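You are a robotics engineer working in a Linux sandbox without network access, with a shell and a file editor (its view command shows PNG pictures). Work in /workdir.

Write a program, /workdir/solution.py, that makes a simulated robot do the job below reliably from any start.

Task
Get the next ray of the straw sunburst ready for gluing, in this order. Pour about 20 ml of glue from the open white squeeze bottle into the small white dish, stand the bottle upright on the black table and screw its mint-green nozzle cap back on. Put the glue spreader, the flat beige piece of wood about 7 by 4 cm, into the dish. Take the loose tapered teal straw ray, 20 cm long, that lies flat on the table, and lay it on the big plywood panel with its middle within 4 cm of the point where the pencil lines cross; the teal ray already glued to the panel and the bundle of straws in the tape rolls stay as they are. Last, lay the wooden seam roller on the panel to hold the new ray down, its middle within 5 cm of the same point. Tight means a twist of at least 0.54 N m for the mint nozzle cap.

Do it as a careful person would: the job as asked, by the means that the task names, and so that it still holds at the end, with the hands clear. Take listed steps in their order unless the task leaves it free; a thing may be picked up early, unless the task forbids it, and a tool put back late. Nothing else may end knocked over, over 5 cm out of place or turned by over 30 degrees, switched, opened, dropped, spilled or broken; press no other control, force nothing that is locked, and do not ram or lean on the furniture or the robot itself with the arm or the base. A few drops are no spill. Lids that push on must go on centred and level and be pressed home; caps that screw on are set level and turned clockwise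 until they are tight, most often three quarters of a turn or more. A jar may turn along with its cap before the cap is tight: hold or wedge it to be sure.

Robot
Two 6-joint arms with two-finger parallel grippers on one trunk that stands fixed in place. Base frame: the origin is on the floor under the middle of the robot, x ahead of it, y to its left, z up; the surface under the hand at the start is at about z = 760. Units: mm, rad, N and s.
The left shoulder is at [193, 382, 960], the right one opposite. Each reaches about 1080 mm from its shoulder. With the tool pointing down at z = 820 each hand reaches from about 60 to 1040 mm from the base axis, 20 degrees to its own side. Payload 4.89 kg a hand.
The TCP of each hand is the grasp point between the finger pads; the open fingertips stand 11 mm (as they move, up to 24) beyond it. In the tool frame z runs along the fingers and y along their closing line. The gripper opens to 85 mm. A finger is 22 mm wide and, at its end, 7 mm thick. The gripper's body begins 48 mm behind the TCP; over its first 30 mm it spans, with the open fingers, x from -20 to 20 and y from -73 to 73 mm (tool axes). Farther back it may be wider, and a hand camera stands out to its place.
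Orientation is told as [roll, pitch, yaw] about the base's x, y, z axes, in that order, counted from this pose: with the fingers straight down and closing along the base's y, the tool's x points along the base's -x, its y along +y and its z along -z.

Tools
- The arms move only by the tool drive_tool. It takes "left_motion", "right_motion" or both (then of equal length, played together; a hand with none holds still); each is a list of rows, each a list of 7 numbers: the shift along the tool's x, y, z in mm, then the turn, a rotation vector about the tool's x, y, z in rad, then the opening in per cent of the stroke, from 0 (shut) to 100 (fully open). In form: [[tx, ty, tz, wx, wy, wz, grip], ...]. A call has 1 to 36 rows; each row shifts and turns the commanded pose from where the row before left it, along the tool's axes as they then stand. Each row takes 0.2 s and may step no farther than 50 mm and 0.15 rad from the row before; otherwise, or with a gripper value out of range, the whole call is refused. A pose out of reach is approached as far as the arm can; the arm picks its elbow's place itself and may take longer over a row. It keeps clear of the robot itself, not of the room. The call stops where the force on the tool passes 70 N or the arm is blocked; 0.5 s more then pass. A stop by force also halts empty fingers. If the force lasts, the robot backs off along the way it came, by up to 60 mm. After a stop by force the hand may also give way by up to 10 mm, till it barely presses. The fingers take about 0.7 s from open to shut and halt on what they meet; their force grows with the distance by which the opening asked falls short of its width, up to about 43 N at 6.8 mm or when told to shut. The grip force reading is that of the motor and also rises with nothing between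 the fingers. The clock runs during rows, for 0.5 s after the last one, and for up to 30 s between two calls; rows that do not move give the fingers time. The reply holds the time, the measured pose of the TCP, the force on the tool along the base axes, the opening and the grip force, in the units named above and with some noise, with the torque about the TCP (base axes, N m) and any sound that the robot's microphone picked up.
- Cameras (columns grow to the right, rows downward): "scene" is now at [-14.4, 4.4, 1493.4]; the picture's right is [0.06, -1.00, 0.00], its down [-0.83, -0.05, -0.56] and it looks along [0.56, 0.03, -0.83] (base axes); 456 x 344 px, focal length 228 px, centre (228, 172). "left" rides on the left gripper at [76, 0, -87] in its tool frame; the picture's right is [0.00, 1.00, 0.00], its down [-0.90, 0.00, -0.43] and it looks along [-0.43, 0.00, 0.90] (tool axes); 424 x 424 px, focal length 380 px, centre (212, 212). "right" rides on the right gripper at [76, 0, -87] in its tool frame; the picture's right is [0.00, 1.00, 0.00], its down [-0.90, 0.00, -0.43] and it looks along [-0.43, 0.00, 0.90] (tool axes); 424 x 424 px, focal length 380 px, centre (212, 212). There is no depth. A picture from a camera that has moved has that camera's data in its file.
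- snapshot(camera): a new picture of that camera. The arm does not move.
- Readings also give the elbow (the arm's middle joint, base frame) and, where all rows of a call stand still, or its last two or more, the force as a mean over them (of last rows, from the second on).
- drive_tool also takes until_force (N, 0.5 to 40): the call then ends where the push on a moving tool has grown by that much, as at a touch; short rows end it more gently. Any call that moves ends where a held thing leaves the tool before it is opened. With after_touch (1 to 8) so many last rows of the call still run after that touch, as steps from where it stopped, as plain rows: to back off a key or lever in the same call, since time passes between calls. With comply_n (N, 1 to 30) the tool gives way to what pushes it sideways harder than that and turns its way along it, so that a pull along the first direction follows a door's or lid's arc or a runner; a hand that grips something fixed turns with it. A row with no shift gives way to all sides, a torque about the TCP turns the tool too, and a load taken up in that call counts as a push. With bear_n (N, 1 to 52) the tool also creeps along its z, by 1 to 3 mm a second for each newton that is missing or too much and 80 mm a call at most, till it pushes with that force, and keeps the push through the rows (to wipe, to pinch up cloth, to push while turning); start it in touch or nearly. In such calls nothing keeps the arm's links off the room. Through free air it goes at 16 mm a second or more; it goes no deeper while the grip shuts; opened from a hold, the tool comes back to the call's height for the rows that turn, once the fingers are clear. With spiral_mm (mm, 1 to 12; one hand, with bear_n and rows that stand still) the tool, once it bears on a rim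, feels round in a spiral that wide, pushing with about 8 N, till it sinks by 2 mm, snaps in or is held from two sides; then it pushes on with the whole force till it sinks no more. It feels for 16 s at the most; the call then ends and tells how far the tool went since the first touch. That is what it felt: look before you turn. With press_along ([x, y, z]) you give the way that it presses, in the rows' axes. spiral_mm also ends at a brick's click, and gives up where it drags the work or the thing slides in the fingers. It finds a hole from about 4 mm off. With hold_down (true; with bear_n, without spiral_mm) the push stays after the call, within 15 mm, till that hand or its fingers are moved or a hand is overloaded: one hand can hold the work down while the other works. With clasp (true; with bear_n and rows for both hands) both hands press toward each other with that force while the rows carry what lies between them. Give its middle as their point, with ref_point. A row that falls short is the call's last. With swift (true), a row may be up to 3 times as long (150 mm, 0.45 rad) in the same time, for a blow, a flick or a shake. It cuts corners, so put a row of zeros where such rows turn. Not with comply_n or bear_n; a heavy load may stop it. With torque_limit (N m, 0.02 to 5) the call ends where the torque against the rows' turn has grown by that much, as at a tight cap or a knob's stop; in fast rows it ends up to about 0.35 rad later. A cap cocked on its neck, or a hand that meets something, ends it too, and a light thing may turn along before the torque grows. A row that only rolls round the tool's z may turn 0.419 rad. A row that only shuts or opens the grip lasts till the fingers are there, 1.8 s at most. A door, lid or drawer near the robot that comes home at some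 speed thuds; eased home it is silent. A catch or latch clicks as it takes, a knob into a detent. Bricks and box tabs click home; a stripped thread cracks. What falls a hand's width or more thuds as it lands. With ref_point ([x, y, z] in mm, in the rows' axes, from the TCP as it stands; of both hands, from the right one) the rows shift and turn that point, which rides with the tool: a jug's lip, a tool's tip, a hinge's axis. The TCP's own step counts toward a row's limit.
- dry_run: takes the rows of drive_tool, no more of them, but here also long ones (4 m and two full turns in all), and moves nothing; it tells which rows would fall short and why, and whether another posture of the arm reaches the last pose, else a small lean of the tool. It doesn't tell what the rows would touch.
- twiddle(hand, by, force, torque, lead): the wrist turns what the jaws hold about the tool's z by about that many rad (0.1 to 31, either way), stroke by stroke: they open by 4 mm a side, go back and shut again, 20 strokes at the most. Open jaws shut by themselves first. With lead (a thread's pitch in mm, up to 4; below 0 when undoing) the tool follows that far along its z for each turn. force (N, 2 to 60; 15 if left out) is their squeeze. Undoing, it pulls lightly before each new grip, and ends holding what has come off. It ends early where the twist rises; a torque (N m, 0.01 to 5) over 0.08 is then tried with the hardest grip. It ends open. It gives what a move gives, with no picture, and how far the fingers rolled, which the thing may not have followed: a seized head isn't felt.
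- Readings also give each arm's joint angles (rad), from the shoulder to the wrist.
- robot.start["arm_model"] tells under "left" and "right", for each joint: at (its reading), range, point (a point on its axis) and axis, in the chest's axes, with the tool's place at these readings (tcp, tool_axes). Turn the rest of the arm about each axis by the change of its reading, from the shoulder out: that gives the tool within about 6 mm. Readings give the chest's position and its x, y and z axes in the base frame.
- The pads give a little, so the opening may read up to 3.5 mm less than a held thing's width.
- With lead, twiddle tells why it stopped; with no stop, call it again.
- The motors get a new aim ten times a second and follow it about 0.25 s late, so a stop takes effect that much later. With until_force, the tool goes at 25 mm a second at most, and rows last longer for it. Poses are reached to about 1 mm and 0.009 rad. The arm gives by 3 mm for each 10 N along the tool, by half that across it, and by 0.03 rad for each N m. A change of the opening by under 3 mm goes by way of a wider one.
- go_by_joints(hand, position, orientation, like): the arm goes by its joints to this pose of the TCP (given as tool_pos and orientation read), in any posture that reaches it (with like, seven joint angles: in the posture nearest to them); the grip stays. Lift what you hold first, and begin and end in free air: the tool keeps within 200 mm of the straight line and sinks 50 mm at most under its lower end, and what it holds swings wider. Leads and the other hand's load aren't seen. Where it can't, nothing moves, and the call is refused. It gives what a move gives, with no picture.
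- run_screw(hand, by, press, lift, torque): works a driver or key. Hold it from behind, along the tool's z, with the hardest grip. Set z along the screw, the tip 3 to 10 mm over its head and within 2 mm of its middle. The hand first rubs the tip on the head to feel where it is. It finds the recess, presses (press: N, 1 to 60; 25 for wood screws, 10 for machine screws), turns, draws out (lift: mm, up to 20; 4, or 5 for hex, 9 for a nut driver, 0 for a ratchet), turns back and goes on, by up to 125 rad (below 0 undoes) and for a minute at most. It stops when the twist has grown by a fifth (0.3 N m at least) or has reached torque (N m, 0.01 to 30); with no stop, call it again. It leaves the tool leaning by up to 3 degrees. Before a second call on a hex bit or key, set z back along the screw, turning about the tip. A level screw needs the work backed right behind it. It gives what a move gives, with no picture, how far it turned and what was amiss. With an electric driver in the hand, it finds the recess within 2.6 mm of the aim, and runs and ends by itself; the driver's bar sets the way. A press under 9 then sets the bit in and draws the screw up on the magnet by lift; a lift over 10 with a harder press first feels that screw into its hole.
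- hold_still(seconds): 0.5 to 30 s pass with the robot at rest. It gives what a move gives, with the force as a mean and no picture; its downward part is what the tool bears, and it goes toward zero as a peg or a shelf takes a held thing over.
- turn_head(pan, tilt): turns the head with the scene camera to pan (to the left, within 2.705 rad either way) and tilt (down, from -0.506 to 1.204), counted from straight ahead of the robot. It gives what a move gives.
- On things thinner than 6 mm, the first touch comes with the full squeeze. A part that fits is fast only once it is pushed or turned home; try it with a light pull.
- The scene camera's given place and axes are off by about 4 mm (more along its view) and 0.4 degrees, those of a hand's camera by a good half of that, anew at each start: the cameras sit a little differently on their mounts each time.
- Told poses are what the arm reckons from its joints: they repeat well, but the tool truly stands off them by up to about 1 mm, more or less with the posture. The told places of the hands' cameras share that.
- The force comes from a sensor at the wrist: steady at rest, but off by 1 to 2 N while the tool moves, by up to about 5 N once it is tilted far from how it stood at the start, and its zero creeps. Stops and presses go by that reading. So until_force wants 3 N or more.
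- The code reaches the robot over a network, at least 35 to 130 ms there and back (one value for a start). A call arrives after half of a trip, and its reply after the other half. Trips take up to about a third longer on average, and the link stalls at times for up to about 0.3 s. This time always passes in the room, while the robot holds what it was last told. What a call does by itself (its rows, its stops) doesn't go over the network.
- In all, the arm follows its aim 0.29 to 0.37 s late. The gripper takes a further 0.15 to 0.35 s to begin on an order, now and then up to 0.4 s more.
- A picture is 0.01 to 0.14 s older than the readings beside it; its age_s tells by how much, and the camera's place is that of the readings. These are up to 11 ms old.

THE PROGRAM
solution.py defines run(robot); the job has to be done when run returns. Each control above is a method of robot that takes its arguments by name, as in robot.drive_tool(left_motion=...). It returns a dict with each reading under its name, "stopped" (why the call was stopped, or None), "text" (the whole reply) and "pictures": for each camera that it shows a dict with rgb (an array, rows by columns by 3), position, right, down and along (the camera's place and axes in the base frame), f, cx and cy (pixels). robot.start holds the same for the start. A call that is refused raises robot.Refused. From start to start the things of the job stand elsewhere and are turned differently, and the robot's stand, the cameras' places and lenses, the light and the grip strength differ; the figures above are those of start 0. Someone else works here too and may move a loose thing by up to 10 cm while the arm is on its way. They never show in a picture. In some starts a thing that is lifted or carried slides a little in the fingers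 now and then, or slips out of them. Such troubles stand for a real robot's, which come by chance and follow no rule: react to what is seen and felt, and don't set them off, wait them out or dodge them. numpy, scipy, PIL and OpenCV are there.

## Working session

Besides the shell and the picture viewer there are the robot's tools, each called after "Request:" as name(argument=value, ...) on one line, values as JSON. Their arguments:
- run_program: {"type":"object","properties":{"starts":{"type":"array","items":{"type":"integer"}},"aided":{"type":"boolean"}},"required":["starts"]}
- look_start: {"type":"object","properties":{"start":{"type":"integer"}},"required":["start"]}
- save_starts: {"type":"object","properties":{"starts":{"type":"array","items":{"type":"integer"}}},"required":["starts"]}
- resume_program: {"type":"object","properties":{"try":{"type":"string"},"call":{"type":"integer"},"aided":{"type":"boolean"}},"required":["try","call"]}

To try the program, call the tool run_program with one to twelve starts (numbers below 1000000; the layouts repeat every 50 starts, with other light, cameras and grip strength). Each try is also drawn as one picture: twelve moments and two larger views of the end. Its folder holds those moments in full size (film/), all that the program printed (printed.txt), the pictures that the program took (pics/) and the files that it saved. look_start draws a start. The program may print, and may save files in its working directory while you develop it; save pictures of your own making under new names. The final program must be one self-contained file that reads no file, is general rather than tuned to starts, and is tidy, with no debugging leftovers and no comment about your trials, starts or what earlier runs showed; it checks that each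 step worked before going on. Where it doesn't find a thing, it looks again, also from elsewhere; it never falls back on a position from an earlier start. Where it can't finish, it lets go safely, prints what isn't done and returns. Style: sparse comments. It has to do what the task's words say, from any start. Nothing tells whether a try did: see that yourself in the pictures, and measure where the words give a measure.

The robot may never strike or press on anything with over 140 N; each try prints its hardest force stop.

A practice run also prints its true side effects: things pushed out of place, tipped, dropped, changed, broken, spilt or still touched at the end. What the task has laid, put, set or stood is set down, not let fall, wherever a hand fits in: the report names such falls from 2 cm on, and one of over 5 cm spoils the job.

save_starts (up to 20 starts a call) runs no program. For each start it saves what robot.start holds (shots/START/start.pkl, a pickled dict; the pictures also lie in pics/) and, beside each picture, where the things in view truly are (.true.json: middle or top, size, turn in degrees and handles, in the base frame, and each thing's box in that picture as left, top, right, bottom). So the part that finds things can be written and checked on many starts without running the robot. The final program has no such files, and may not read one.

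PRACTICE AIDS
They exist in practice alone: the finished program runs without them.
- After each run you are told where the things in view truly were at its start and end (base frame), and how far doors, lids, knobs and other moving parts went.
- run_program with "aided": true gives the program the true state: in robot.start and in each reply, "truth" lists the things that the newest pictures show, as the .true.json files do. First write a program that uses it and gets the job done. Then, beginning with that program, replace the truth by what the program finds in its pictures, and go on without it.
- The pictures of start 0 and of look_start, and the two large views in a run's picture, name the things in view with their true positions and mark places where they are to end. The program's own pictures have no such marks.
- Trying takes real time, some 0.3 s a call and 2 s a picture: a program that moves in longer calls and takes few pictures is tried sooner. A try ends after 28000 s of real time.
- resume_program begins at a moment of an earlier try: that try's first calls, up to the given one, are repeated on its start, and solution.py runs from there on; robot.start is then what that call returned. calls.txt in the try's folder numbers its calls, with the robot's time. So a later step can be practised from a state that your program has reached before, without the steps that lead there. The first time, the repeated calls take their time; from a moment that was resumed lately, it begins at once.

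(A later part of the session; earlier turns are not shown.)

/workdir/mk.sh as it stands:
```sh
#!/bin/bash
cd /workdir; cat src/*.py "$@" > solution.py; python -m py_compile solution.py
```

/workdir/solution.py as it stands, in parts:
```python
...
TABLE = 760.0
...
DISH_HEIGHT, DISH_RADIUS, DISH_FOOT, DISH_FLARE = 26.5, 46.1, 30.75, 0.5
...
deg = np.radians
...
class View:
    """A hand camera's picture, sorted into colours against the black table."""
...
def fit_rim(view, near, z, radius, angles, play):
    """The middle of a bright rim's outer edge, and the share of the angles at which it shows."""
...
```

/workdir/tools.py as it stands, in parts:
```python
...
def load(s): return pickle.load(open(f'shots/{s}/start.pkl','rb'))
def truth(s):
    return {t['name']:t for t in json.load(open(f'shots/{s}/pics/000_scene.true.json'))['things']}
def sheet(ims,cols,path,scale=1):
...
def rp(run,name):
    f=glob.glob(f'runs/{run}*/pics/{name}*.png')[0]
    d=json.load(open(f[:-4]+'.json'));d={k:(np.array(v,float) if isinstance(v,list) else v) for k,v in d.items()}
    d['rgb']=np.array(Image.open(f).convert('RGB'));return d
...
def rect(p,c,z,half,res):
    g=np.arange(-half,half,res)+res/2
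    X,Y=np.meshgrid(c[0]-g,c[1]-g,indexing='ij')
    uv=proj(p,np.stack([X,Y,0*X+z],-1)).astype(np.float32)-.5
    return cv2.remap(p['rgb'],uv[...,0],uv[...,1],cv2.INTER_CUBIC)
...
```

```bash
cd /workdir; cat src/f_flat.py src/g_run.py; cat dev.py which.py t5.py; cat tools.py
```

```text
HOVER = 120.0
OVERHANG = 42.0


class Pinch:
    """How a flat thing is gripped from above."""

    def __init__(self, along, height, opening, widths, length, rolls):
        self.along, self.height, self.opening = along, height, opening
        self.widths, self.length, self.rolls = widths, length, deg(rolls)
        self.load = [((x, 0, 15), 15) for x in np.linspace(-length, length, 4)]

    def pose(self, xy, angle, flip, lean, roll):
        R = tool(angle + flip, lean, roll)
        point = at(xy, TABLE + self.height) + self.along * heading(angle)
        return point + R[:, 2] * (TABLE + tip_depth(R, self.opening) - point[2]) / R[2, 2], R


PINCHES = {'spreader': Pinch(0, 2, 48, (27, 36), 30, [0]),
           'roller': Pinch(-8, 13, 42, (17, 29), 75, [0, 7, -7, 14, -14])}


def ray_pose(point, angle, roll):
    """The right hand with its pads on the ray's faces; at a right angle of roll the ray lies flat."""
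    R = tool(angle, deg(20), -roll)
    return point - 17 * R[:, 2], R


class Layout:
    """The spreader, the ray and the roller."""

    def __init__(self, bench):
        self.bench = bench
        self.cross = self.laid = None

    def plan_pinch(self, name, goals):
        """The hand, its tilt and the goal that leave most room and tilt least."""
        bench, pinch = self.bench, PINCHES[name]

        @functools.cache
        def strain(hand, tilt, goal):
            p, R = pinch.pose(*(bench.places[name] if goal is None else goals[goal]), *tilt)
            return bench.strain(hand, [(p, R), (p + 45 * UP, R), (p - HOVER * R[:, 2], R)],
                                but=['dish'] if goal is not None else [])

        def cost(option):
            hand, tilt, goal = option
            start = strain(hand, tilt, None) + 60 * abs(tilt[1]) + 250 * abs(tilt[2]) + 15 * (hand is bench.right)
            return start + strain(hand, tilt, goal) + 0.1 * goal if np.isfinite(start) else start

        tilts = itertools.product((0, np.pi), deg([0, 12, -12, 24, -24, 36, -36]), pinch.rolls)
        hand, tilt, goal = cheapest(list(itertools.product(bench.hands.values(), tilts, range(len(goals)))),
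                                    cost, f'move the {name}')
        return hand, tilt, goals[goal]

    def pick_up(self, name, goals):
        """Pinches a flat thing from above; returns the hand, its tilt and the goal."""
        bench, pinch = self.bench, PINCHES[name]
        for _ in range(5):
            xy, angle = bench.find(name)
            bench.map_tall_things()
            hand, tilt, goal = self.plan_pinch(name, goals)
            p, R = pinch.pose(xy, angle, *tilt)
            bench.take_turn(hand.name).asked = STROKE
            bench.approach(hand, p - HOVER * R[:, 2], R)
            score, now, facing = SHAPES[name].match(hand.look(), xy, 30, angle)
            if score < 0.8 * SHAPES[name].enough or norm(now - xy) > 15 or abs(facing - angle) > deg(10):
                continue
            p, R = pinch.pose(now, facing, *tilt)
            hand.asked = pinch.opening
            hand.go((p + 35 * UP, R))
            hand.feel(-50 * UP)
            if abs(hand.pose()[0][2] - p[2]) < 3.5:
                hand.shift((0.3 + max(tip_depth(R, pinch.widths[0]) - tip_depth(R, pinch.opening), 0)) * UP)
                if hand.take(*pinch.widths):
                    hand.shift(42 * UP, step=12)
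                    return hand, tilt, goal
                hand.release(pinch.opening)
            hand.go((p + 45 * UP, R), (p - HOVER * R[:, 2], R))
        raise Trouble(f'the {name} could not be picked up')

    def bring(self, name, goals):
        """Picks a flat thing up and holds it over one of the goals; returns the hand and that goal."""
        hand, tilt, goal = self.pick_up(name, goals)
        p, R = PINCHES[name].pose(*goal, *tilt)
        self.bench.carry(hand, p + 45 * UP, R, PINCHES[name].load, ['dish'] if name == 'spreader' else [])
        return hand, goal

    def leave(self, hand, name, goal):
        if not hand.holds():
            raise Trouble(f'the {name} slipped out')
        self.bench.places[name] = goal
        hand.release(PINCHES[name].opening - 4)
        p, R = hand.pose()
        hand.go((p + 45 * UP, R), (p + 45 * UP - 70 * R[:, 2], R), step=20)

    def place_spreader(self):
        bench = self.bench
        dish = bench.find('dish')[0]
        hand, goal = self.bring('spreader', [(dish, angle) for angle in deg(np.arange(0, 360, 30))])
        middle, share = fit_rim(hand.look(), dish, TABLE + DISH_HEIGHT, DISH_RADIUS, deg(np.arange(0, 360, 4)), 8)
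        print('rim', middle, share)
        if share < 0.3:
            raise Trouble('the dish is gone from its place')
        hand.shift(at(middle - dish, -23), step=8)
        self.leave(hand, 'spreader', goal)
        view = bench.look_at(hand, dish, 170)
        if not bench.spot('dish', view, dish, 12):
            print('dish unseen')

    def cross_lines(self):
        """Finds the pencil cross and the heading for the new ray, which keeps it off the glued one."""
        bench = self.bench
        for swing in (0, 1, -1):
            view = bench.look_at(bench.take_turn('right'), bench.panel[0], 200, swing)
            self.cross = pencil_cross(view, *bench.panel)
            if self.cross is not None:
                break
        else:
            self.cross = bench.panel[0]
        grid = plane(self.cross, 100, 2.0)(PANEL_TOP)
        glued = (grid[view.surely('bluer', grid) > 0.5][:, :2] - self.cross).sum(0)
        angle = wrap(2 * bench.panel[1]) / 2
        aside = heading(angle + np.pi / 2)[:2]
        print('cross', self.cross, glued)
        return self.cross - 14 * np.copysign(1, aside @ glued) * aside, angle

    def clear_ray(self):
        """Lays the roller aside if it lies on the ray or in its way to the table's edge."""
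        bench = self.bench
        for _ in range(4):
            roller, ray = bench.find('roller'), bench.find('ray')
            tip = ray[0] + 100 * heading(ray[1])[:2]
            line = np.linspace(tip, (bench.edge, ray[0][1]), 30)
            if min(distance_to(part, *roller, line).min() for part in ROLLER_OUTLINE) > 25:
                return
            views = [bench.look_at(bench.right, ray[0] + shift) for shift in ((60, -100), (150, 120))]
            grid = plane(ray[0] + (100, 0), 300, 4.0)(TABLE)
            room, spots = bench.bare_room(views, grid), []
            for xy, angle in itertools.product(grid[::4, ::4, :2].reshape(-1, 2), deg(np.arange(0, 180, 22.5))):
                body = xy + np.linspace(-72, 72, 7)[:, None] * heading(angle)[:2]
                free = room[tuple(np.clip(np.rint((body - grid[0, 0, :2]) / 4), 0, len(room) - 1).astype(int).T)].min()
                if free > 28 and body[:, 0].min() > bench.edge + 110 and norm(body[:, None] - line, axis=2).min() > 70:
                    spots.append((0.1 * norm(xy - bench.panel[0]) - min(free, 45), xy, angle))
            spots.sort(key=lambda spot: spot[0])
            hand, goal = self.bring('roller', [(xy, a + flip) for _, xy, a in spots[:15] for flip in (0, np.pi)])
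            hand.feel(-55 * UP, force=3.5)
            self.leave(hand, 'roller', goal)
        raise Trouble('the roller could not be moved off the ray')

    def slide_ray_out(self):
        """Slides the ray under the shut fingertips till its wide end juts over the edge; returns its place."""
        bench, hand = self.bench, self.bench.take_turn('right')
        xy, angle = bench.places['ray']
        for _ in range(6):
            angle = wrap(angle)
            hand.asked = STROKE
            bench.approach(hand, at(xy, TABLE + HOVER) - 25 * heading(angle), tool(np.clip(angle, -1, 2)))
            score, now, facing = SHAPES['ray'].match(hand.look(), xy, 30, angle)
            if score < 0.7 * SHAPES['ray'].enough or norm(now - xy) > 25:
                xy, angle = bench.find('ray', hand)
                continue
            if abs(now[0] - 100 - bench.edge + OVERHANG) < 8 and deg(-4) < facing < deg(10):
                return now, facing
            press, R = at(now, TABLE) - 25 * heading(facing), hand.pose()[1]
            hand.asked = 0
            hand.go((press + 45 * UP, R), step=15)
            hand.feel(-30 * UP)
            spin = np.clip(deg(2) - facing, -1, 1)
            angle = facing + spin
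            goal = at((bench.edge - OVERHANG + 75 if abs(angle) < 0.1 else press[0], press[1]), hand.pose()[0][2])
            hand.drive(hand.steps([(goal, turn('z', spin) @ R)], 7, 0.05), bear_n=4)
            hand.shift(25 * UP, step=12)
            xy = goal[:2] + 25 * heading(angle)[:2]
            bench.places['ray'] = xy, angle
        raise Trouble("the ray could not be slid to the table's edge")

    def lay_ray(self):
        bench, hand = self.bench, self.bench.right
        if self.cross is None:
            self.laid = self.cross_lines()
        self.clear_ray()
        xy, angle = self.slide_ray_out()
        point = at(xy, TABLE) - 84 * heading(angle)
        p, R = ray_pose(point, angle, deg(90))
        hand.asked = 30
        hand.travel(p - 70 * R[:, 2] + 130 * UP, R)
        hand.go((p - 70 * R[:, 2], R))
        hand.go((p, R), step=14)
        if not hand.take(0.3, 3):
            raise Trouble('the ray was not gripped')
        # On edge, the ray carries its own weight without bending.
        hand.go(*(ray_pose(point + 6 * UP, angle, roll) for roll in deg([80, 65, 50, 35, 20, 8])), angle=0.07)
        hand.shift(55 * UP, step=10)
        middle, angle = self.laid
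        point = at(middle, PANEL_TOP) - 84 * heading(angle)
        p, R = ray_pose(point + 50 * UP, angle, deg(8))
        bench.map_tall_things()
        bench.carry(hand, p, R, [(R.T @ (point + 50 * UP + u * heading(angle) - p), 8) for u in (60, 120, 180)])
        hand.go(ray_pose(point + 22 * UP, angle, deg(25)), step=10, angle=0.07)
        hand.feel(-25 * UP, force=3.5, step=3)
        bench.places['ray'] = middle, angle
        hand.release(14)
        hand.shift(-50 * hand.pose()[1][:, 2], step=10)
        score, xy, angle = LAID_RAY.match(bench.look_at(hand, self.cross, 200), middle, 30, angle)
        if score < LAID_RAY.enough or norm(xy - self.cross) > 34:
            raise Trouble('the ray does not lie at the cross')
        self.laid = xy, angle

    def lay_roller(self):
        xy, angle = self.laid
        along = heading(angle)[:2]
        middle = xy + ((self.cross - xy) @ along) * along
        hand, goal = self.bring('roller', [(middle, angle), (middle, angle + np.pi)])
        hand.feel(-55 * UP, force=3.5)
        self.leave(hand, 'roller', goal)
        score, xy, _ = LAID_ROLLER.match(self.bench.look_at(hand, self.cross, 200), middle, 45)
        if score < LAID_ROLLER.enough or norm(xy - self.cross) > 42:
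            raise Trouble('the roller does not lie at the cross')


def attempt(bench, step, times=3):
    """Tries a step anew after trouble; tells whether it got done."""
    for _ in range(times):
        try:
            step()
            return True
        except Trouble as trouble:
            print(f'Trouble: {trouble}.')
            bench.let_go()
    return False


def run(robot):
    bench = Bench(robot)
    glue, layout = Glue(bench), Layout(bench)
    steps = [('look over the table', bench.survey),
             ("find the table's edge", bench.feel_edge),
             ('pour the glue and stand the bottle', glue.pour),
             ('screw the cap on', glue.cap_bottle),
             ('put the spreader in the dish', layout.place_spreader),
             ('lay the ray', layout.lay_ray),
             ('lay the roller on the ray', layout.lay_roller)]
    for index, (_, step) in enumerate(steps):
        if not attempt(bench, step):
            print('Not done: ' + '; '.join(name for name, _ in steps[index:]) + '.')
            return
    print('All done.')


_NAMES={'bottle':'white glue bottle','dish':'white glue dish','cap':'mint nozzle cap','spreader':'veneer glue spreader','roller':'wooden seam roller','ray':'cut teal ray'}
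np.set_printoptions(suppress=True,precision=2,linewidth=200)
_call=Link.call
def _logged(self,control,**a):
    r=_call(self,control,**a);self.n=getattr(self,'n',0)+1
    if r.get('stopped') and 'as much as was asked' not in r['stopped']: print('   [%d] STOP %s'%(self.n,r['stopped'][:150]))
    for k in r:
        if ('sound' in k or 'heard' in k) and r[k]: print('   [%d] %s %s'%(self.n,k,r[k]))
    if 'truth' in r:
        seen=self.__dict__.setdefault('T',{})
        for t in r['truth']:
            for k,n in _NAMES.items():
                if t['name']==n:
                    c=np.array(t['centre'])
                    if k in seen and norm(c-seen[k]['centre'])>2.5: print('   [%d] truth %s'%(self.n,k),c,t.get('yaw'),t.get('tilt'),'off',*[(self.readings[h+'_tool_pos']-c).round() for h in('left','right') if norm(self.readings[h+'_tool_pos']-c)<450])
                    seen[k]=t
    return r
Link.call=_logged
_match=Shape.match
def _m(self,view,*a):
    r=_match(self,view,*a)
    if a: print('   match',*[k for k,s in SHAPES.items() if s is self],'%.2f'%r[0],r[1],'%.0f'%np.degrees(r[2]))
    return r
Shape.match=_m
def _trace(cls,name):
    f=getattr(cls,name)
    def g(self,*a,**k):
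        r=f(self,*a,**k);l=self.link
        print('  [%d t%.0f] %s.%s'%(l.n,l.readings['time'],getattr(self,'name',''),name),[x for x in a if isinstance(x,(str,int,float))],'->',r,*((self.pose()[0],self.opening()) if cls is Hand else ()))
        return r
    setattr(cls,name,g)
for _n in('grip','feel'):_trace(Hand,_n)
def _f(o): return '('+' '.join(map(_f,o))+')' if isinstance(o,tuple) else getattr(o,'name',None) or '%.3g'%o
_cheap=cheapest
def cheapest(options,cost,what):
    o=_cheap(options,cost,what);print('   plan',what,_f(o),'cost %.0f'%cost(o));return o


_upd=Space.update
def _u(self,*a):
    _upd(self,*a);solid=self.clearance==0;h=(solid*np.arange(1,17)).max(2)[::-1,::-1]
    im=cv2.applyColorMap((h*14).astype(np.uint8),cv2.COLORMAP_TURBO);im[h==0]=0
    self.k=getattr(self,'k',0)+1;cv2.imwrite('map%d.png'%self.k,im.repeat(5,0).repeat(5,1))
Space.update=_u

_W={'(301, 775, 1123)': 0, '(362, 536, 1117)': 1, '(422, 588, 1040)': 2, '(474, 497, 1059)': 3, '(554, 526, 1069)': 4, '(376, 527, 1136)': 5, '(458, 484, 1061)': 6, '(410, 558, 1058)': 7, '(332, 511, 1095)': 8, '(517, 558, 1091)': 9, '(446, 476, 1145)': 10, '(374, 484, 1051)': 11, '(426, 487, 1060)': 12, '(150, 782, 1093)': 13, '(533, 571, 1081)': 14, '(416, 494, 1047)': 15, '(477, 419, 1076)': 16, '(348, 499, 1044)': 17, '(380, 578, 1075)': 18, '(470, 532, 1108)': 19, '(292, 766, 1045)': 20, '(541, 506, 1117)': 21, '(450, 386, 1039)': 22, '(416, 495, 1068)': 23, '(593, 508, 1132)': 24, '(504, 438, 1146)': 25, '(586, 507, 1066)': 26, '(148, 792, 1116)': 27, '(357, 542, 1145)': 28, '(422, 490, 1060)': 29, '(400, 446, 1107)': 30, '(542, 573, 1079)': 31, '(454, 454, 1122)': 32, '(477, 528, 1046)': 33, '(492, 530, 1088)': 34, '(450, 544, 1081)': 35, '(485, 535, 1050)': 36, '(460, 500, 1146)': 37, '(534, 567, 1102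)': 38, '(539, 463, 1041)': 39, '(522, 510, 1055)': 40, '(451, 473, 1146)': 41, '(459, 502, 1129)': 42, '(460, 513, 1147)': 43, '(410, 500, 1065)': 44, '(484, 641, 1053)': 45, '(443, 498, 1039)': 46, '(455, 474, 1104)': 47, '(434, 494, 1130)': 48, '(516, 589, 1102)': 49}
def which(robot):
    p=np.array(robot.start["left_tool_pos"]);return min(_W.items(),key=lambda kv:norm(np.array(eval(kv[0]))-p))[1]

def weigh(g,n=3):
    l,h=g.link,g.left;p,R=h.pose();D=[]
    def f(): return l.wait(0.5)['left_mean force'][2]
    def rows(*r): l.call('drive_tool',left_motion=[[*map(float,R.T@(z*UP)),0,0,0,g] for z,g in r])
    rows((0,90),(0,90));h.asked=76.5;ahead=heading(bearing(R[:,2]))
    for k in range(n):
        h.go((p+(k+.5)*3.5*ahead,R));l.wait(1);F=[f()]
        for i in range(25):
            rows((0,0),(0,0),(0,0),(3,0));F.append(f())
            rows((-3,0),(0,90),(0,90),(0,90));F.append(f())
        F=np.array(F);D.append(F[1::2]-(F[:-1:2]+F[2::2])/2)
    D=np.array(D);print('WEIGHT',D.mean(1).round(2),'mean %.3f'%D.mean())
_run=run
def run(robot):
    s=which(robot);b=Bench(robot);g,f=Glue(b),Layout(b)
    attempt(b,b.survey,1);attempt(b,b.feel_edge,1)
    if s in GLUE:
        if attempt(b,g.pour,2) and attempt(b,g.cap_bottle,1) and s in FULL:
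            attempt(b,f.place_spreader,1) and attempt(b,f.lay_ray,1) and attempt(b,f.lay_roller,1)
    else:
        attempt(b,f.place_spreader,1);attempt(b,f.lay_ray,2) and attempt(b,f.lay_roller,1)
GLUE=FULL=(1,)
import pickle,json,numpy as np,cv2
from PIL import Image
def load(s): return pickle.load(open(f'shots/{s}/start.pkl','rb'))
def truth(s):
    return {t['name']:t for t in json.load(open(f'shots/{s}/pics/000_scene.true.json'))['things']}
def sheet(ims,cols,path,scale=1):
    ims=[cv2.resize(np.ascontiguousarray(i),None,fx=scale,fy=scale,interpolation=cv2.INTER_CUBIC) if scale!=1 else i for i in ims]
    h=max(i.shape[0] for i in ims);w=max(i.shape[1] for i in ims)
    rows=(len(ims)+cols-1)//cols
    o=np.zeros((rows*h,cols*w,3),np.uint8)
    for k,i in enumerate(ims):
        if i.ndim==2:i=np.dstack([i]*3)
        o[k//cols*h:k//cols*h+i.shape[0],k%cols*w:k%cols*w+i.shape[1]]=i
    Image.fromarray(o).save(path)
import glob,os
def rp(run,name):
    f=glob.glob(f'runs/{run}*/pics/{name}*.png')[0]
    d=json.load(open(f[:-4]+'.json'));d={k:(np.array(v,float) if isinstance(v,list) else v) for k,v in d.items()}
    d['rgb']=np.array(Image.open(f).convert('RGB'));return d
def pics(run,cam=''):
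    return [os.path.basename(f)[:-4] for f in sorted(glob.glob(f'runs/{run}*/pics/*{cam}.png'))]
def proj(p,X):
    d=np.asarray(X,float)-p['position'];z=d@p['along']
    return np.stack([p['cx']+p['f']*(d@p['right'])/z,p['cy']+p['f']*(d@p['down'])/z],-1)
def unproj(p,u,v,z):
    d=p['along']+np.multiply.outer((np.asarray(u)-p['cx'])/p['f'],p['right'])+np.multiply.outer((np.asarray(v)-p['cy'])/p['f'],p['down'])
    return p['position']+d*((z-p['position'][2])/d[...,2])[...,None]
def rect(p,c,z,half,res):
    g=np.arange(-half,half,res)+res/2
    X,Y=np.meshgrid(c[0]-g,c[1]-g,indexing='ij')
    uv=proj(p,np.stack([X,Y,0*X+z],-1)).astype(np.float32)-.5
    return cv2.remap(p['rgb'],uv[...,0],uv[...,1],cv2.INTER_CUBIC)
def stretch(im,lo=120):
    return np.clip((im.astype(float)-lo)*255/(255-lo),0,255).astype(np.uint8)
```

```bash
cd /workdir; ls runs; cat runs/021_start1/printed.txt | cut -c1-200 | head -220
```

```text
004_start0
005_start0
006_start0
007_start0
008_start0
009_start0
010_start0
011_start0
012_start0
012_start1
012_start3
012_start4
012_start6
012_start7
013_start0
014_start0
015_start0
016_start0
017_start0
018_start0
019_start0
020_start0
021_start1
021_start13
021_start21
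021_start5
   match 0.90 [703.33 250.  ] 45
  [13 t38] right.feel [] -> False [428.  -20.6 771.4] 0.0
  [14 t40] right.feel [] -> True [438.4 -19.9 771.4] 0.0
   match dish 0.97 [723.19 649.94] 0
   match bottle 0.97 [518.85 601.61] 0
   plan reach the bottle -0.583 cost 0
   match bottle 0.92 [518.85 602.11] 0
  [26 t66] left.grip [0] -> 70.3 [517.1 602.9 802.2] 70.3
   [27] truth bottle [518. 602. 862.] -37.0 0 off [ -1.   1. -30.]
   plan see the dish (1.31 430 2.62) cost 64
   plan pour -0.436 cost 0
   plan carry it (0.149 0 0) cost 0
   [30] truth bottle [696. 665. 875.] -28.0 1 off [ -1.   1. -31.] [ -27. -272.   99.]
   [31] truth bottle [643. 688. 854.] -34.0 70 off [-26.  12. -10.] [  26. -296.  120.]
settled [np.float64(23.0)]
   [33] truth bottle [644. 688. 845.] -44.0 80 off [-28.  13.  -4.] [  25. -296.  129.]
  tilt 80.4 t 83.6 23.0
  tilt 80.8 t 84.6 23.0
  tilt 81.2 t 85.6 23.0
  tilt 81.6 t 86.6 23.0
  tilt 82.0 t 87.6 23.0
  tilt 82.4 t 88.6 23.0
  tilt 82.8 t 89.6 23.0
  tilt 83.2 t 90.5 23.0
  tilt 83.6 t 91.5 23.0
  tilt 84.0 t 92.5 23.0
  tilt 84.4 t 93.5 23.0
  tilt 84.8 t 94.5 23.0
  tilt 85.2 t 95.5 23.0
  tilt 85.6 t 96.5 23.0
  tilt 86.0 t 97.5 23.0
  tilt 86.4 t 98.5 23.0
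  tilt 86.8 t 99.5 23.0
  tilt 87.2 t 100.5 22.6
  tilt 87.6 t 101.5 32.5
  tilt 88.0 t 102.5 30.2
  tilt 88.4 t 103.5 25.8
  tilt 88.8 t 104.4 24.6
  tilt 88.8 t 105.4 22.6
  tilt 88.8 t 106.4 22.6
  tilt 88.8 t 107.4 22.2
  tilt 89.2 t 108.4 21.8
  tilt 89.6 t 109.4 20.1
  tilt 90.0 t 110.4 16.7
  tilt 90.0 t 111.4 14.6
  tilt 90.0 t 112.5 12.0
  tilt 90.0 t 113.4 11.1
  tilt 90.0 t 114.4 11.1
  tilt 90.0 t 115.4 11.1
  tilt 90.4 t 116.4 9.8
  tilt 90.8 t 117.5 6.2
  tilt 90.8 t 118.5 5.7
  tilt 90.8 t 119.5 4.4
  tilt 90.8 t 120.5 3.5
  tilt 90.8 t 121.5 -0.3
   [111] truth bottle [643. 689. 848.] -39.0 76 off [-27.  12.  -6.] [  26. -296.  126.]
settled [np.float64(-0.7397103514303822)]
   [114] truth bottle [695. 664. 874.] -28.0 0 off [ -1.   0. -30.] [ -26. -271.  100.]
   plan stand the bottle -1.22 cost 2
   plan carry it (-0.786 -180 0) cost 36
   [119] truth bottle [500. 315. 867.] -73.0 0 off [ -0.   1. -30.]
   [120] truth bottle [500. 315. 833.] -73.0 0 off [ -0.   1. -31.]
  [120 t157] left.feel [] -> True [499.7 315.8 802.4] 70.3
  [121 t158] left.grip [85.0] -> 84.8 [499.7 315.8 802.4] 84.8
   plan hold the bottle 0.873 cost 3
   match bottle 0.94 [501.4 314. ] 0
  [130 t186] right.grip [0] -> 70.3 [497.8 310.5 804.4] 70.3
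   match bottle 0.93 [502.4 313.5] 0
   match bottle 0.79 [500.9 313.5] 0
neck [502.4 313.5] [500.9 313.5]
   plan reach the cap 2.51 cost 0
   match cap 0.95 [511.19 469.94] 0
  [138 t202] left.feel [] -> False [511.8 470.4 786.5] 66.0
  [139 t203] left.grip [39] -> 42.2 [511.8 470.4 786.5] 42.2
  [140 t204] left.grip [62] -> 62.0 [511.8 470.4 786.6] 62.0
  [142 t210] left.grip [0] -> 41.9 [512.2 470.1 786.4] 41.9
   [143] truth cap [511. 470. 947.] 90.0 1 off [ 1. -0.  0.] [ -13. -160. -143.]
   plan carry it (0.262 0 0) cost 0
   [144] truth cap [502. 314. 947.] 105.0 0 off [ 1. -0.  0.] [  -4.   -4. -143.]
   [146] truth cap [502. 313. 924.] 105.0 0 off [0. 0. 0.] [  -4.   -3. -120.]
  [146 t220] left.feel [] -> True [502.1 313.4 924.3] 41.9
screw [502.1 313.7 920.9] [-0.12  0.07  0.07] None
  [149 t232] left.grip [52] -> 52.1 [502.  313.7 920.9] 52.1
  [151 t238] left.grip [0] -> 41.9 [501.8 313.7 919.5] 41.9
   [152] STOP stopped in row 20 (left hand): the torque grew by the amount asked; the commanded pose is now the measured one
screw [502.2 313.5 918.5] [-0.07  0.06 -0.46] stopped in row 20 (left hand): the torque grew by the amount asked; the commanded pose is now the measured one
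  torque -0.49
  torque 0.1
  torque 0.48000000000000004
  torque 0.5299999999999999
  torque 0.6499999999999999
  torque 0.73
  torque 0.83
  [166 t258] left.grip [60] -> 60.1 [502.2 313.7 918.3] 60.1
  [168 t260] right.grip [85.0] -> 85.1 [498.2 310.7 804.6] 85.1
   match dish 0.99 [723.16 650.41] 0
   match spreader 0.97 [835.85 578.61] 40
   plan move the spreader (left (0 0 0) 0) cost 0
   match spreader 0.95 [835.85 579.61] 40
  [180 t284] left.feel [] -> True [836.1 579.4 781.4] 47.9
  [182 t286] left.grip [0] -> 31.7 [836.  579.2 784. ] 31.7
   [183] truth spreader [835. 579. 804.] -141.0 1 off [ 1.  0. 21.]
   plan carry it (-0.688 0 0) cost 0
   [184] truth spreader [721. 651. 805.] -180.0 1 off [ 2. -0. 22.]
rim [719.86 648.52] 0.7111111111111111
   [186] truth spreader [718. 649. 782.] 180.0 1 off [ 1.  0. 22.]
   [187] truth spreader [719. 647. 776.] 173.0 14 off [-0.  2. 27.]
  [187 t294] left.grip [44] -> 44.6 [718.8 649.2 803.4] 44.6
   [188] truth spreader [722. 652. 778.] -171.0 10 off [ -3.  -3. 140.]
   [189] truth spreader [722. 647. 773.] -172.0 5 off [ -3.   2. 267.]
   match dish 0.99 [723.82 647.08] 0
cross [700.16 251.82] [-10834.   2156.]
   match roller 0.95 [784.64  51.51] 226
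   match ray 0.97 [599.98 -78.49] 357
   match ray 0.94 [599.98 -79.49] -3
  [206 t342] right.feel [] -> True [575.5 -78.1 784.4] 0.0
   [207] truth ray [508. -78. 760.] None None off [-24.  -0.  25.]
   match ray 0.91 [508.38 -77.35] 2
  [214 t357] right.grip [0] -> 1.3 [417.5 -64.8 760.2] 1.3
   [215] truth ray [509. -76. 764.] None None off [-90.  -2.  18.]
   [216] truth ray [509. -79. 819.] None None off [-90.   0.  17.]
   plan carry it (0.736 0 0) cost 0
   [217] truth ray [706. 246. 817.] None None off [-61. -65.  18.]
   [218] truth ray [710. 241. 789.] None None off [-68. -58.  17.]
   [219] truth ray [710. 242. 778.] None None off [-68. -59.  17.]
  [219 t374] right.feel [] -> True [642.  183.4 795.1] 1.3
   [220] truth ray [707. 245. 769.] None None off [-65. -62.  28.]
  [220 t375] right.grip [14] -> 14.5 [642.3 183.1 796.9] 14.5
   [221] truth ray [709. 243. 769.] None None off [-93. -59.  68.]
   match 0.87 [708.   243.86] 48
   match roller 0.95 [784.64  51.51] 226
   plan move the roller (left (0 0 0) 0) cost 6
   match roller 0.91 [780.64  51.51] 225
  [232 t404] left.feel [] -> True [786.6  57.7 782.1] 41.9
  [234 t407] left.grip [0] -> 25.1 [786.8  57.6 784.3] 25.1
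   [235] truth roller [780.  59. 815.] 136.0 1 off [ 7. -2. 11.]
   plan carry it (3.2 0 0) cost 0
   [236] truth roller [710. 237. 815.] -41.0 1 off [-7.  1. 12.]
   [237] truth roller [710. 237. 783.] -41.0 1 off [-7.  1. 11.]
  [237 t419] left.feel [] -> True [703.  238.3 794.1] 25.1
  [238 t420] left.grip [38] -> 38.3 [702.9 238.2 794.2] 38.3
   match 0.90 [705.84 237.76] 50
```

```bash
cd /workdir; python3 -c "
from tools import *
ims=[rp('021_start1/','216_left')['rgb'] if 0 else np.array(Image.open(f).convert('RGB')) for f in ['runs/021_start1/pics/216_left.png','runs/021_start1/pics/222_left.png','runs/021_start5/pics/040_left.png','runs/021_start5/pics/046_left.png']]
sheet(ims,2,'tmp.png',1.3)
"; ls runs/021_start13/pics runs/021_start21/pics
```

```text
runs/021_start13/pics:
000_left.json
000_left.png
000_right.json
000_right.png
000_scene.json
000_scene.png
002_right.json
002_right.png
004_right.json
004_right.png
007_left.json
007_left.png
010_left.json
010_left.png
012_left.json
012_left.png
026_left.json
026_left.png
030_right.json
030_right.png
032_right.json
032_right.png
036_left.json
036_left.png
039_left.json
039_left.png
041_left.json
041_left.png
043_left.json
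043_left.png
048_right.json
048_right.png
050_right.json
050_right.png
055_left.json
055_left.png
057_left.json
057_left.png
060_left.json
060_left.png
068_left.json
068_left.png
076_left.json
076_left.png
081_right.json
081_right.png
086_left.json
086_left.png
090_right.json
090_right.png
092_right.json
092_right.png
099_right.json
099_right.png
116_right.json
116_right.png
120_right.json
120_right.png
125_left.json
125_left.png
138_left.json
138_left.png

runs/021_start21/pics:
000_left.json
000_left.png
000_right.json
000_right.png
000_scene.json
000_scene.png
002_right.json
002_right.png
004_right.json
004_right.png
007_left.json
007_left.png
010_left.json
010_left.png
012_left.json
012_left.png
026_left.json
026_left.png
028_left.json
028_left.png
030_left.json
030_left.png
047_right.json
047_right.png
051_right.json
051_right.png
053_right.json
053_right.png
056_right.json
056_right.png
058_right.json
058_right.png
066_right.json
066_right.png
084_right.json
084_right.png
088_right.json
088_right.png
090_right.json
090_right.png
093_right.json
093_right.png
106_right.json
106_right.png
```

View /workdir/tmp.png

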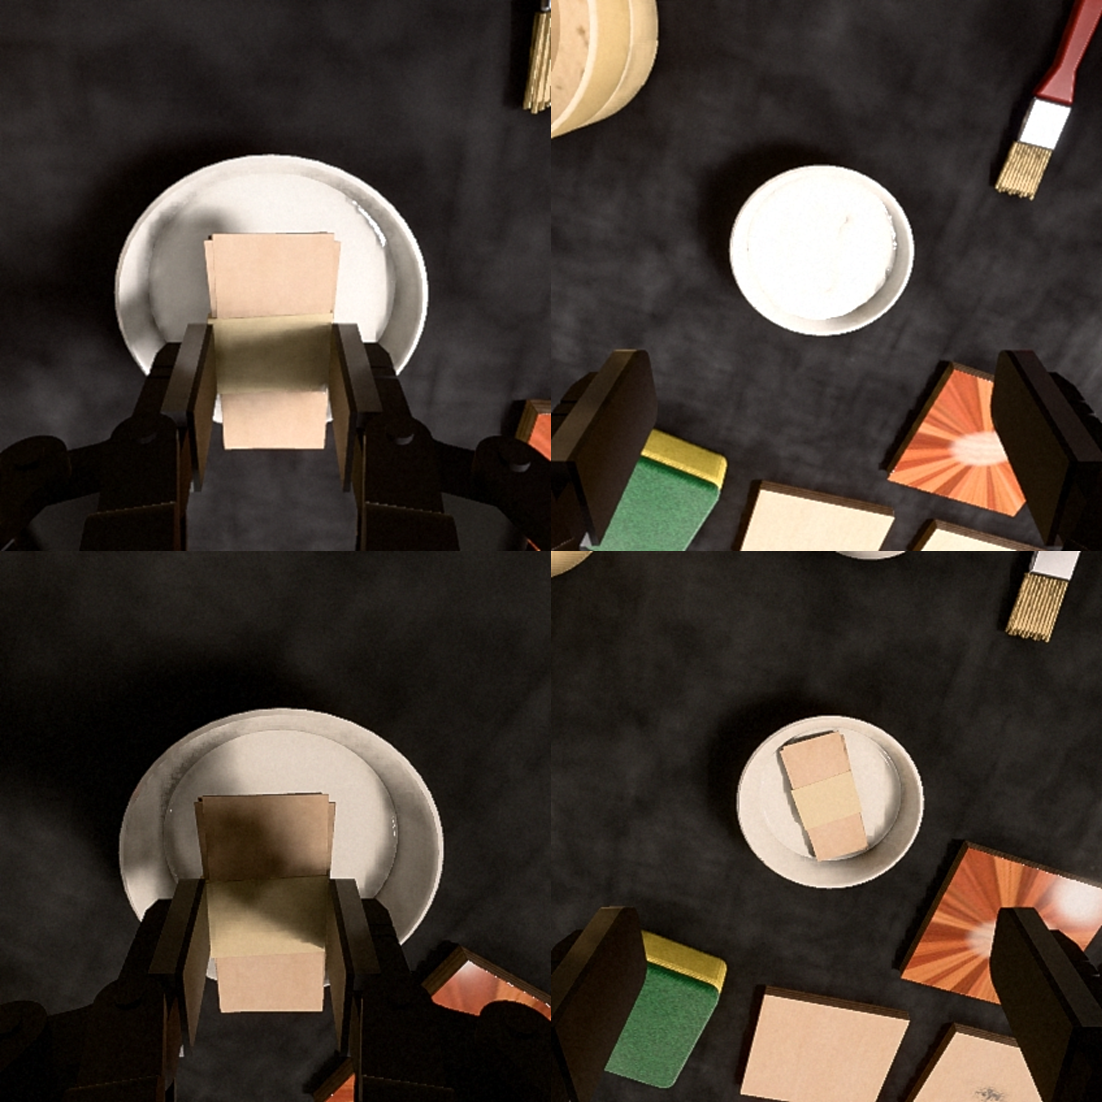

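```bash
cd /workdir; grep -n -i -E "spreader|rim|dish" runs/021_start5/printed.txt runs/021_start13/printed.txt | cut -c1-200; ls runs/021_start5; python3 - <<'E'
import json
for r,n in (('021_start1','222_left'),('021_start5','046_left')):
    import os
    print(os.listdir(f'runs/{r}')[:10])
E
```

```text
runs/021_start5/printed.txt:4:   match dish 0.90 [719.25 614.81] 0
runs/021_start5/printed.txt:5:   match spreader 0.98 [733.92 484.81] 72
runs/021_start5/printed.txt:6:   plan move the spreader (left (0 0 0) 1) cost 0
runs/021_start5/printed.txt:7:   match spreader 0.97 [734.92 486.81] 72
runs/021_start5/printed.txt:9:   [28] truth spreader [735. 488. 762.] -107.0 0 off [-0. -2. 22.]
runs/021_start5/printed.txt:11:   [29] truth spreader [734. 488. 804.] -107.0 0 off [ 0. -2. 22.]
runs/021_start5/printed.txt:13:   [30] truth spreader [720. 616. 804.] -149.0 0 off [-0. -0. 22.]
runs/021_start5/printed.txt:14:rim [716.52 614.8 ] 0.4111111111111111
runs/021_start5/printed.txt:15:   [32] truth spreader [718. 616. 781.] -149.0 0 off [-0. -1. 22.]
runs/021_start5/printed.txt:16:   [33] truth spreader [717. 617. 773.] -149.0 6 off [ 0. -2. 30.]
runs/021_start5/printed.txt:18:   match dish 0.48 [719.25 614.81] 0
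runs/021_start5/printed.txt:19:dish unseen
runs/021_start13/printed.txt:4:   match dish 0.92 [800.14 641.68] 0
runs/021_start13/printed.txt:5:   match spreader 0.01 [ 593. -238.] 138
runs/021_start13/printed.txt:6:   match spreader 0.54 [683.  63.] 136
runs/021_start13/printed.txt:7:   match spreader 0.54 [714.  47.] 43
runs/021_start13/printed.txt:8:   match spreader 0.60 [716. 528.] 25
runs/021_start13/printed.txt:9:   match spreader 0.48 [715. 522.] 2
runs/021_start13/printed.txt:10:   match spreader 0.48 [ 573. 1082.] 103
runs/021_start13/printed.txt:11:   match spreader 0.61 [ 966. -351.] 4
runs/021_start13/printed.txt:12:   match spreader 0.59 [919.   5.] 38
runs/021_start13/printed.txt:13:   match spreader 0.55 [948. 313.] 136
runs/021_start13/printed.txt:14:   match spreader 0.97 [1013.  512.] 4
runs/021_start13/printed.txt:15:   plan move the spreader (left (0 0.209 0) 3) cost 15
runs/021_start13/printed.txt:16:   match spreader 0.96 [1012.  512.] 2
runs/021_start13/printed.txt:18:   [50] truth spreader [1012.  512.  762.] -176.0 0 off [-4. -0. 24.]
runs/021_start13/printed.txt:20:   [51] truth spreader [1012.  512.  804.] -176.0 0 off [-4. -0. 23.]
runs/021_start13/printed.txt:22:   [52] truth spreader [800. 642. 806.] -87.0 0 off [ 0. -4. 23.]
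runs/021_start13/printed.txt:23:rim [800.84 644.15] 0.35555555555555557
runs/021_start13/printed.txt:24:   [54] truth spreader [801. 644. 783.] -88.0 0 off [ 1. -4. 23.]
runs/021_start13/printed.txt:25:   [55] truth spreader [797. 645. 772.] -93.0 1 off [ 4. -6. 34.]
runs/021_start13/printed.txt:27:   match dish 0.88 [800.8  641.68] 0
calls.txt
film
film.png
map1.png
map2.png
map3.png
map4.png
pics
printed.txt
solution.py
['film', 'map3.png', 'calls.txt', 'solution.py', 'printed.txt', 'map4.png', 'pics', 'map5.png', 'map1.png', 'map2.png']
['film', 'map3.png', 'calls.txt', 'solution.py', 'printed.txt', 'map4.png', 'pics', 'map1.png', 'map2.png', 'film.png']
```

```bash
cd /workdir; ./mk.sh; cat > sp.py <<'E'
from tools import *
from solution import *
np.set_printoptions(suppress=True,precision=2,linewidth=200)
for s in (1,5,13):
    t=truth(s);print(s,t['white glue dish'],t.get('veneer glue spreader'))
ims=[]
for s,n,op in ((1,'216_left',32),(5,'040_left',32),(13,'076_left',32)):
    p=rp(f'021_start{s}/..//021_start{s}',n) if 0 else None
    f=f'runs/021_start{s}/pics/{n}'
    d=json.load(open(f+'.json'));d={k:(np.array(v,float) if isinstance(v,list) else v) for k,v in d.items()};d['rgb']=np.array(Image.open(f+'.png').convert('RGB'))
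    c=np.array(truth(s)['white glue dish']['centre'][:2],float)
    v=View(d,op);print(s,d['position'],d['f'],fit_rim(v,c,TABLE+DISH_HEIGHT,DISH_RADIUS,deg(np.arange(0,360,4)),8))
    im=rect(d,c,786.5,60,0.25);cv2.circle(im,(240,240),int(46.1*4),(255,0,0),1);ims.append(im)
sheet(ims,3,'tmp.png')
E
python3 sp.py; ls runs/021_start1/pics/*true* 2>/dev/null | head -3
```

```text
1 {'name': 'white glue dish', 'centre': [720.0, 650.0, 774.0], 'size': [94.0, 92.0, 27.0], 'yaw': 90.0, 'tilt': 0, 'foot_top_z': [760.0, 787.0], 'box': [110, 179, 128, 192]} {'name': 'veneer glue spreader', 'centre': [834.0, 580.0, 762.0], 'size': [68.0, 32.0, 4.0], 'yaw': -140.0, 'tilt': 0, 'foot_top_z': [760.0, 764.0], 'box': [136, 171, 144, 179]}
5 {'name': 'white glue dish', 'centre': [716.0, 618.0, 774.0], 'size': [94.0, 92.0, 27.0], 'yaw': 113.0, 'tilt': 0, 'foot_top_z': [760.0, 787.0], 'box': [98, 190, 117, 203]} {'name': 'veneer glue spreader', 'centre': [732.0, 489.0, 762.0], 'size': [68.0, 32.0, 4.0], 'yaw': -108.0, 'tilt': 0, 'foot_top_z': [760.0, 764.0], 'box': [127, 193, 141, 197]}
13 {'name': 'white glue dish', 'centre': [797.0, 645.0, 774.0], 'size': [94.0, 92.0, 27.0], 'yaw': 60.0, 'tilt': 0, 'foot_top_z': [760.0, 787.0], 'box': [89, 143, 109, 157]} {'name': 'veneer glue spreader', 'centre': [1011.0, 516.0, 762.0], 'size': [68.0, 32.0, 4.0], 'yaw': -178.0, 'tilt': 0, 'foot_top_z': [760.0, 764.0], 'box': [135, 123, 143, 131]}
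1 [647.  649.4 914.6] 380.0 (array([719.86, 648.52]), np.float64(0.7111111111111111))
5 [654.5 576.4 913.2] 380.0 (array([716.51, 615.01]), np.float64(0.3888888888888889))
13 [ 703.8  611.5 1017.2] 380.0 (array([798.05, 641.25]), np.float64(0.4666666666666667))
```

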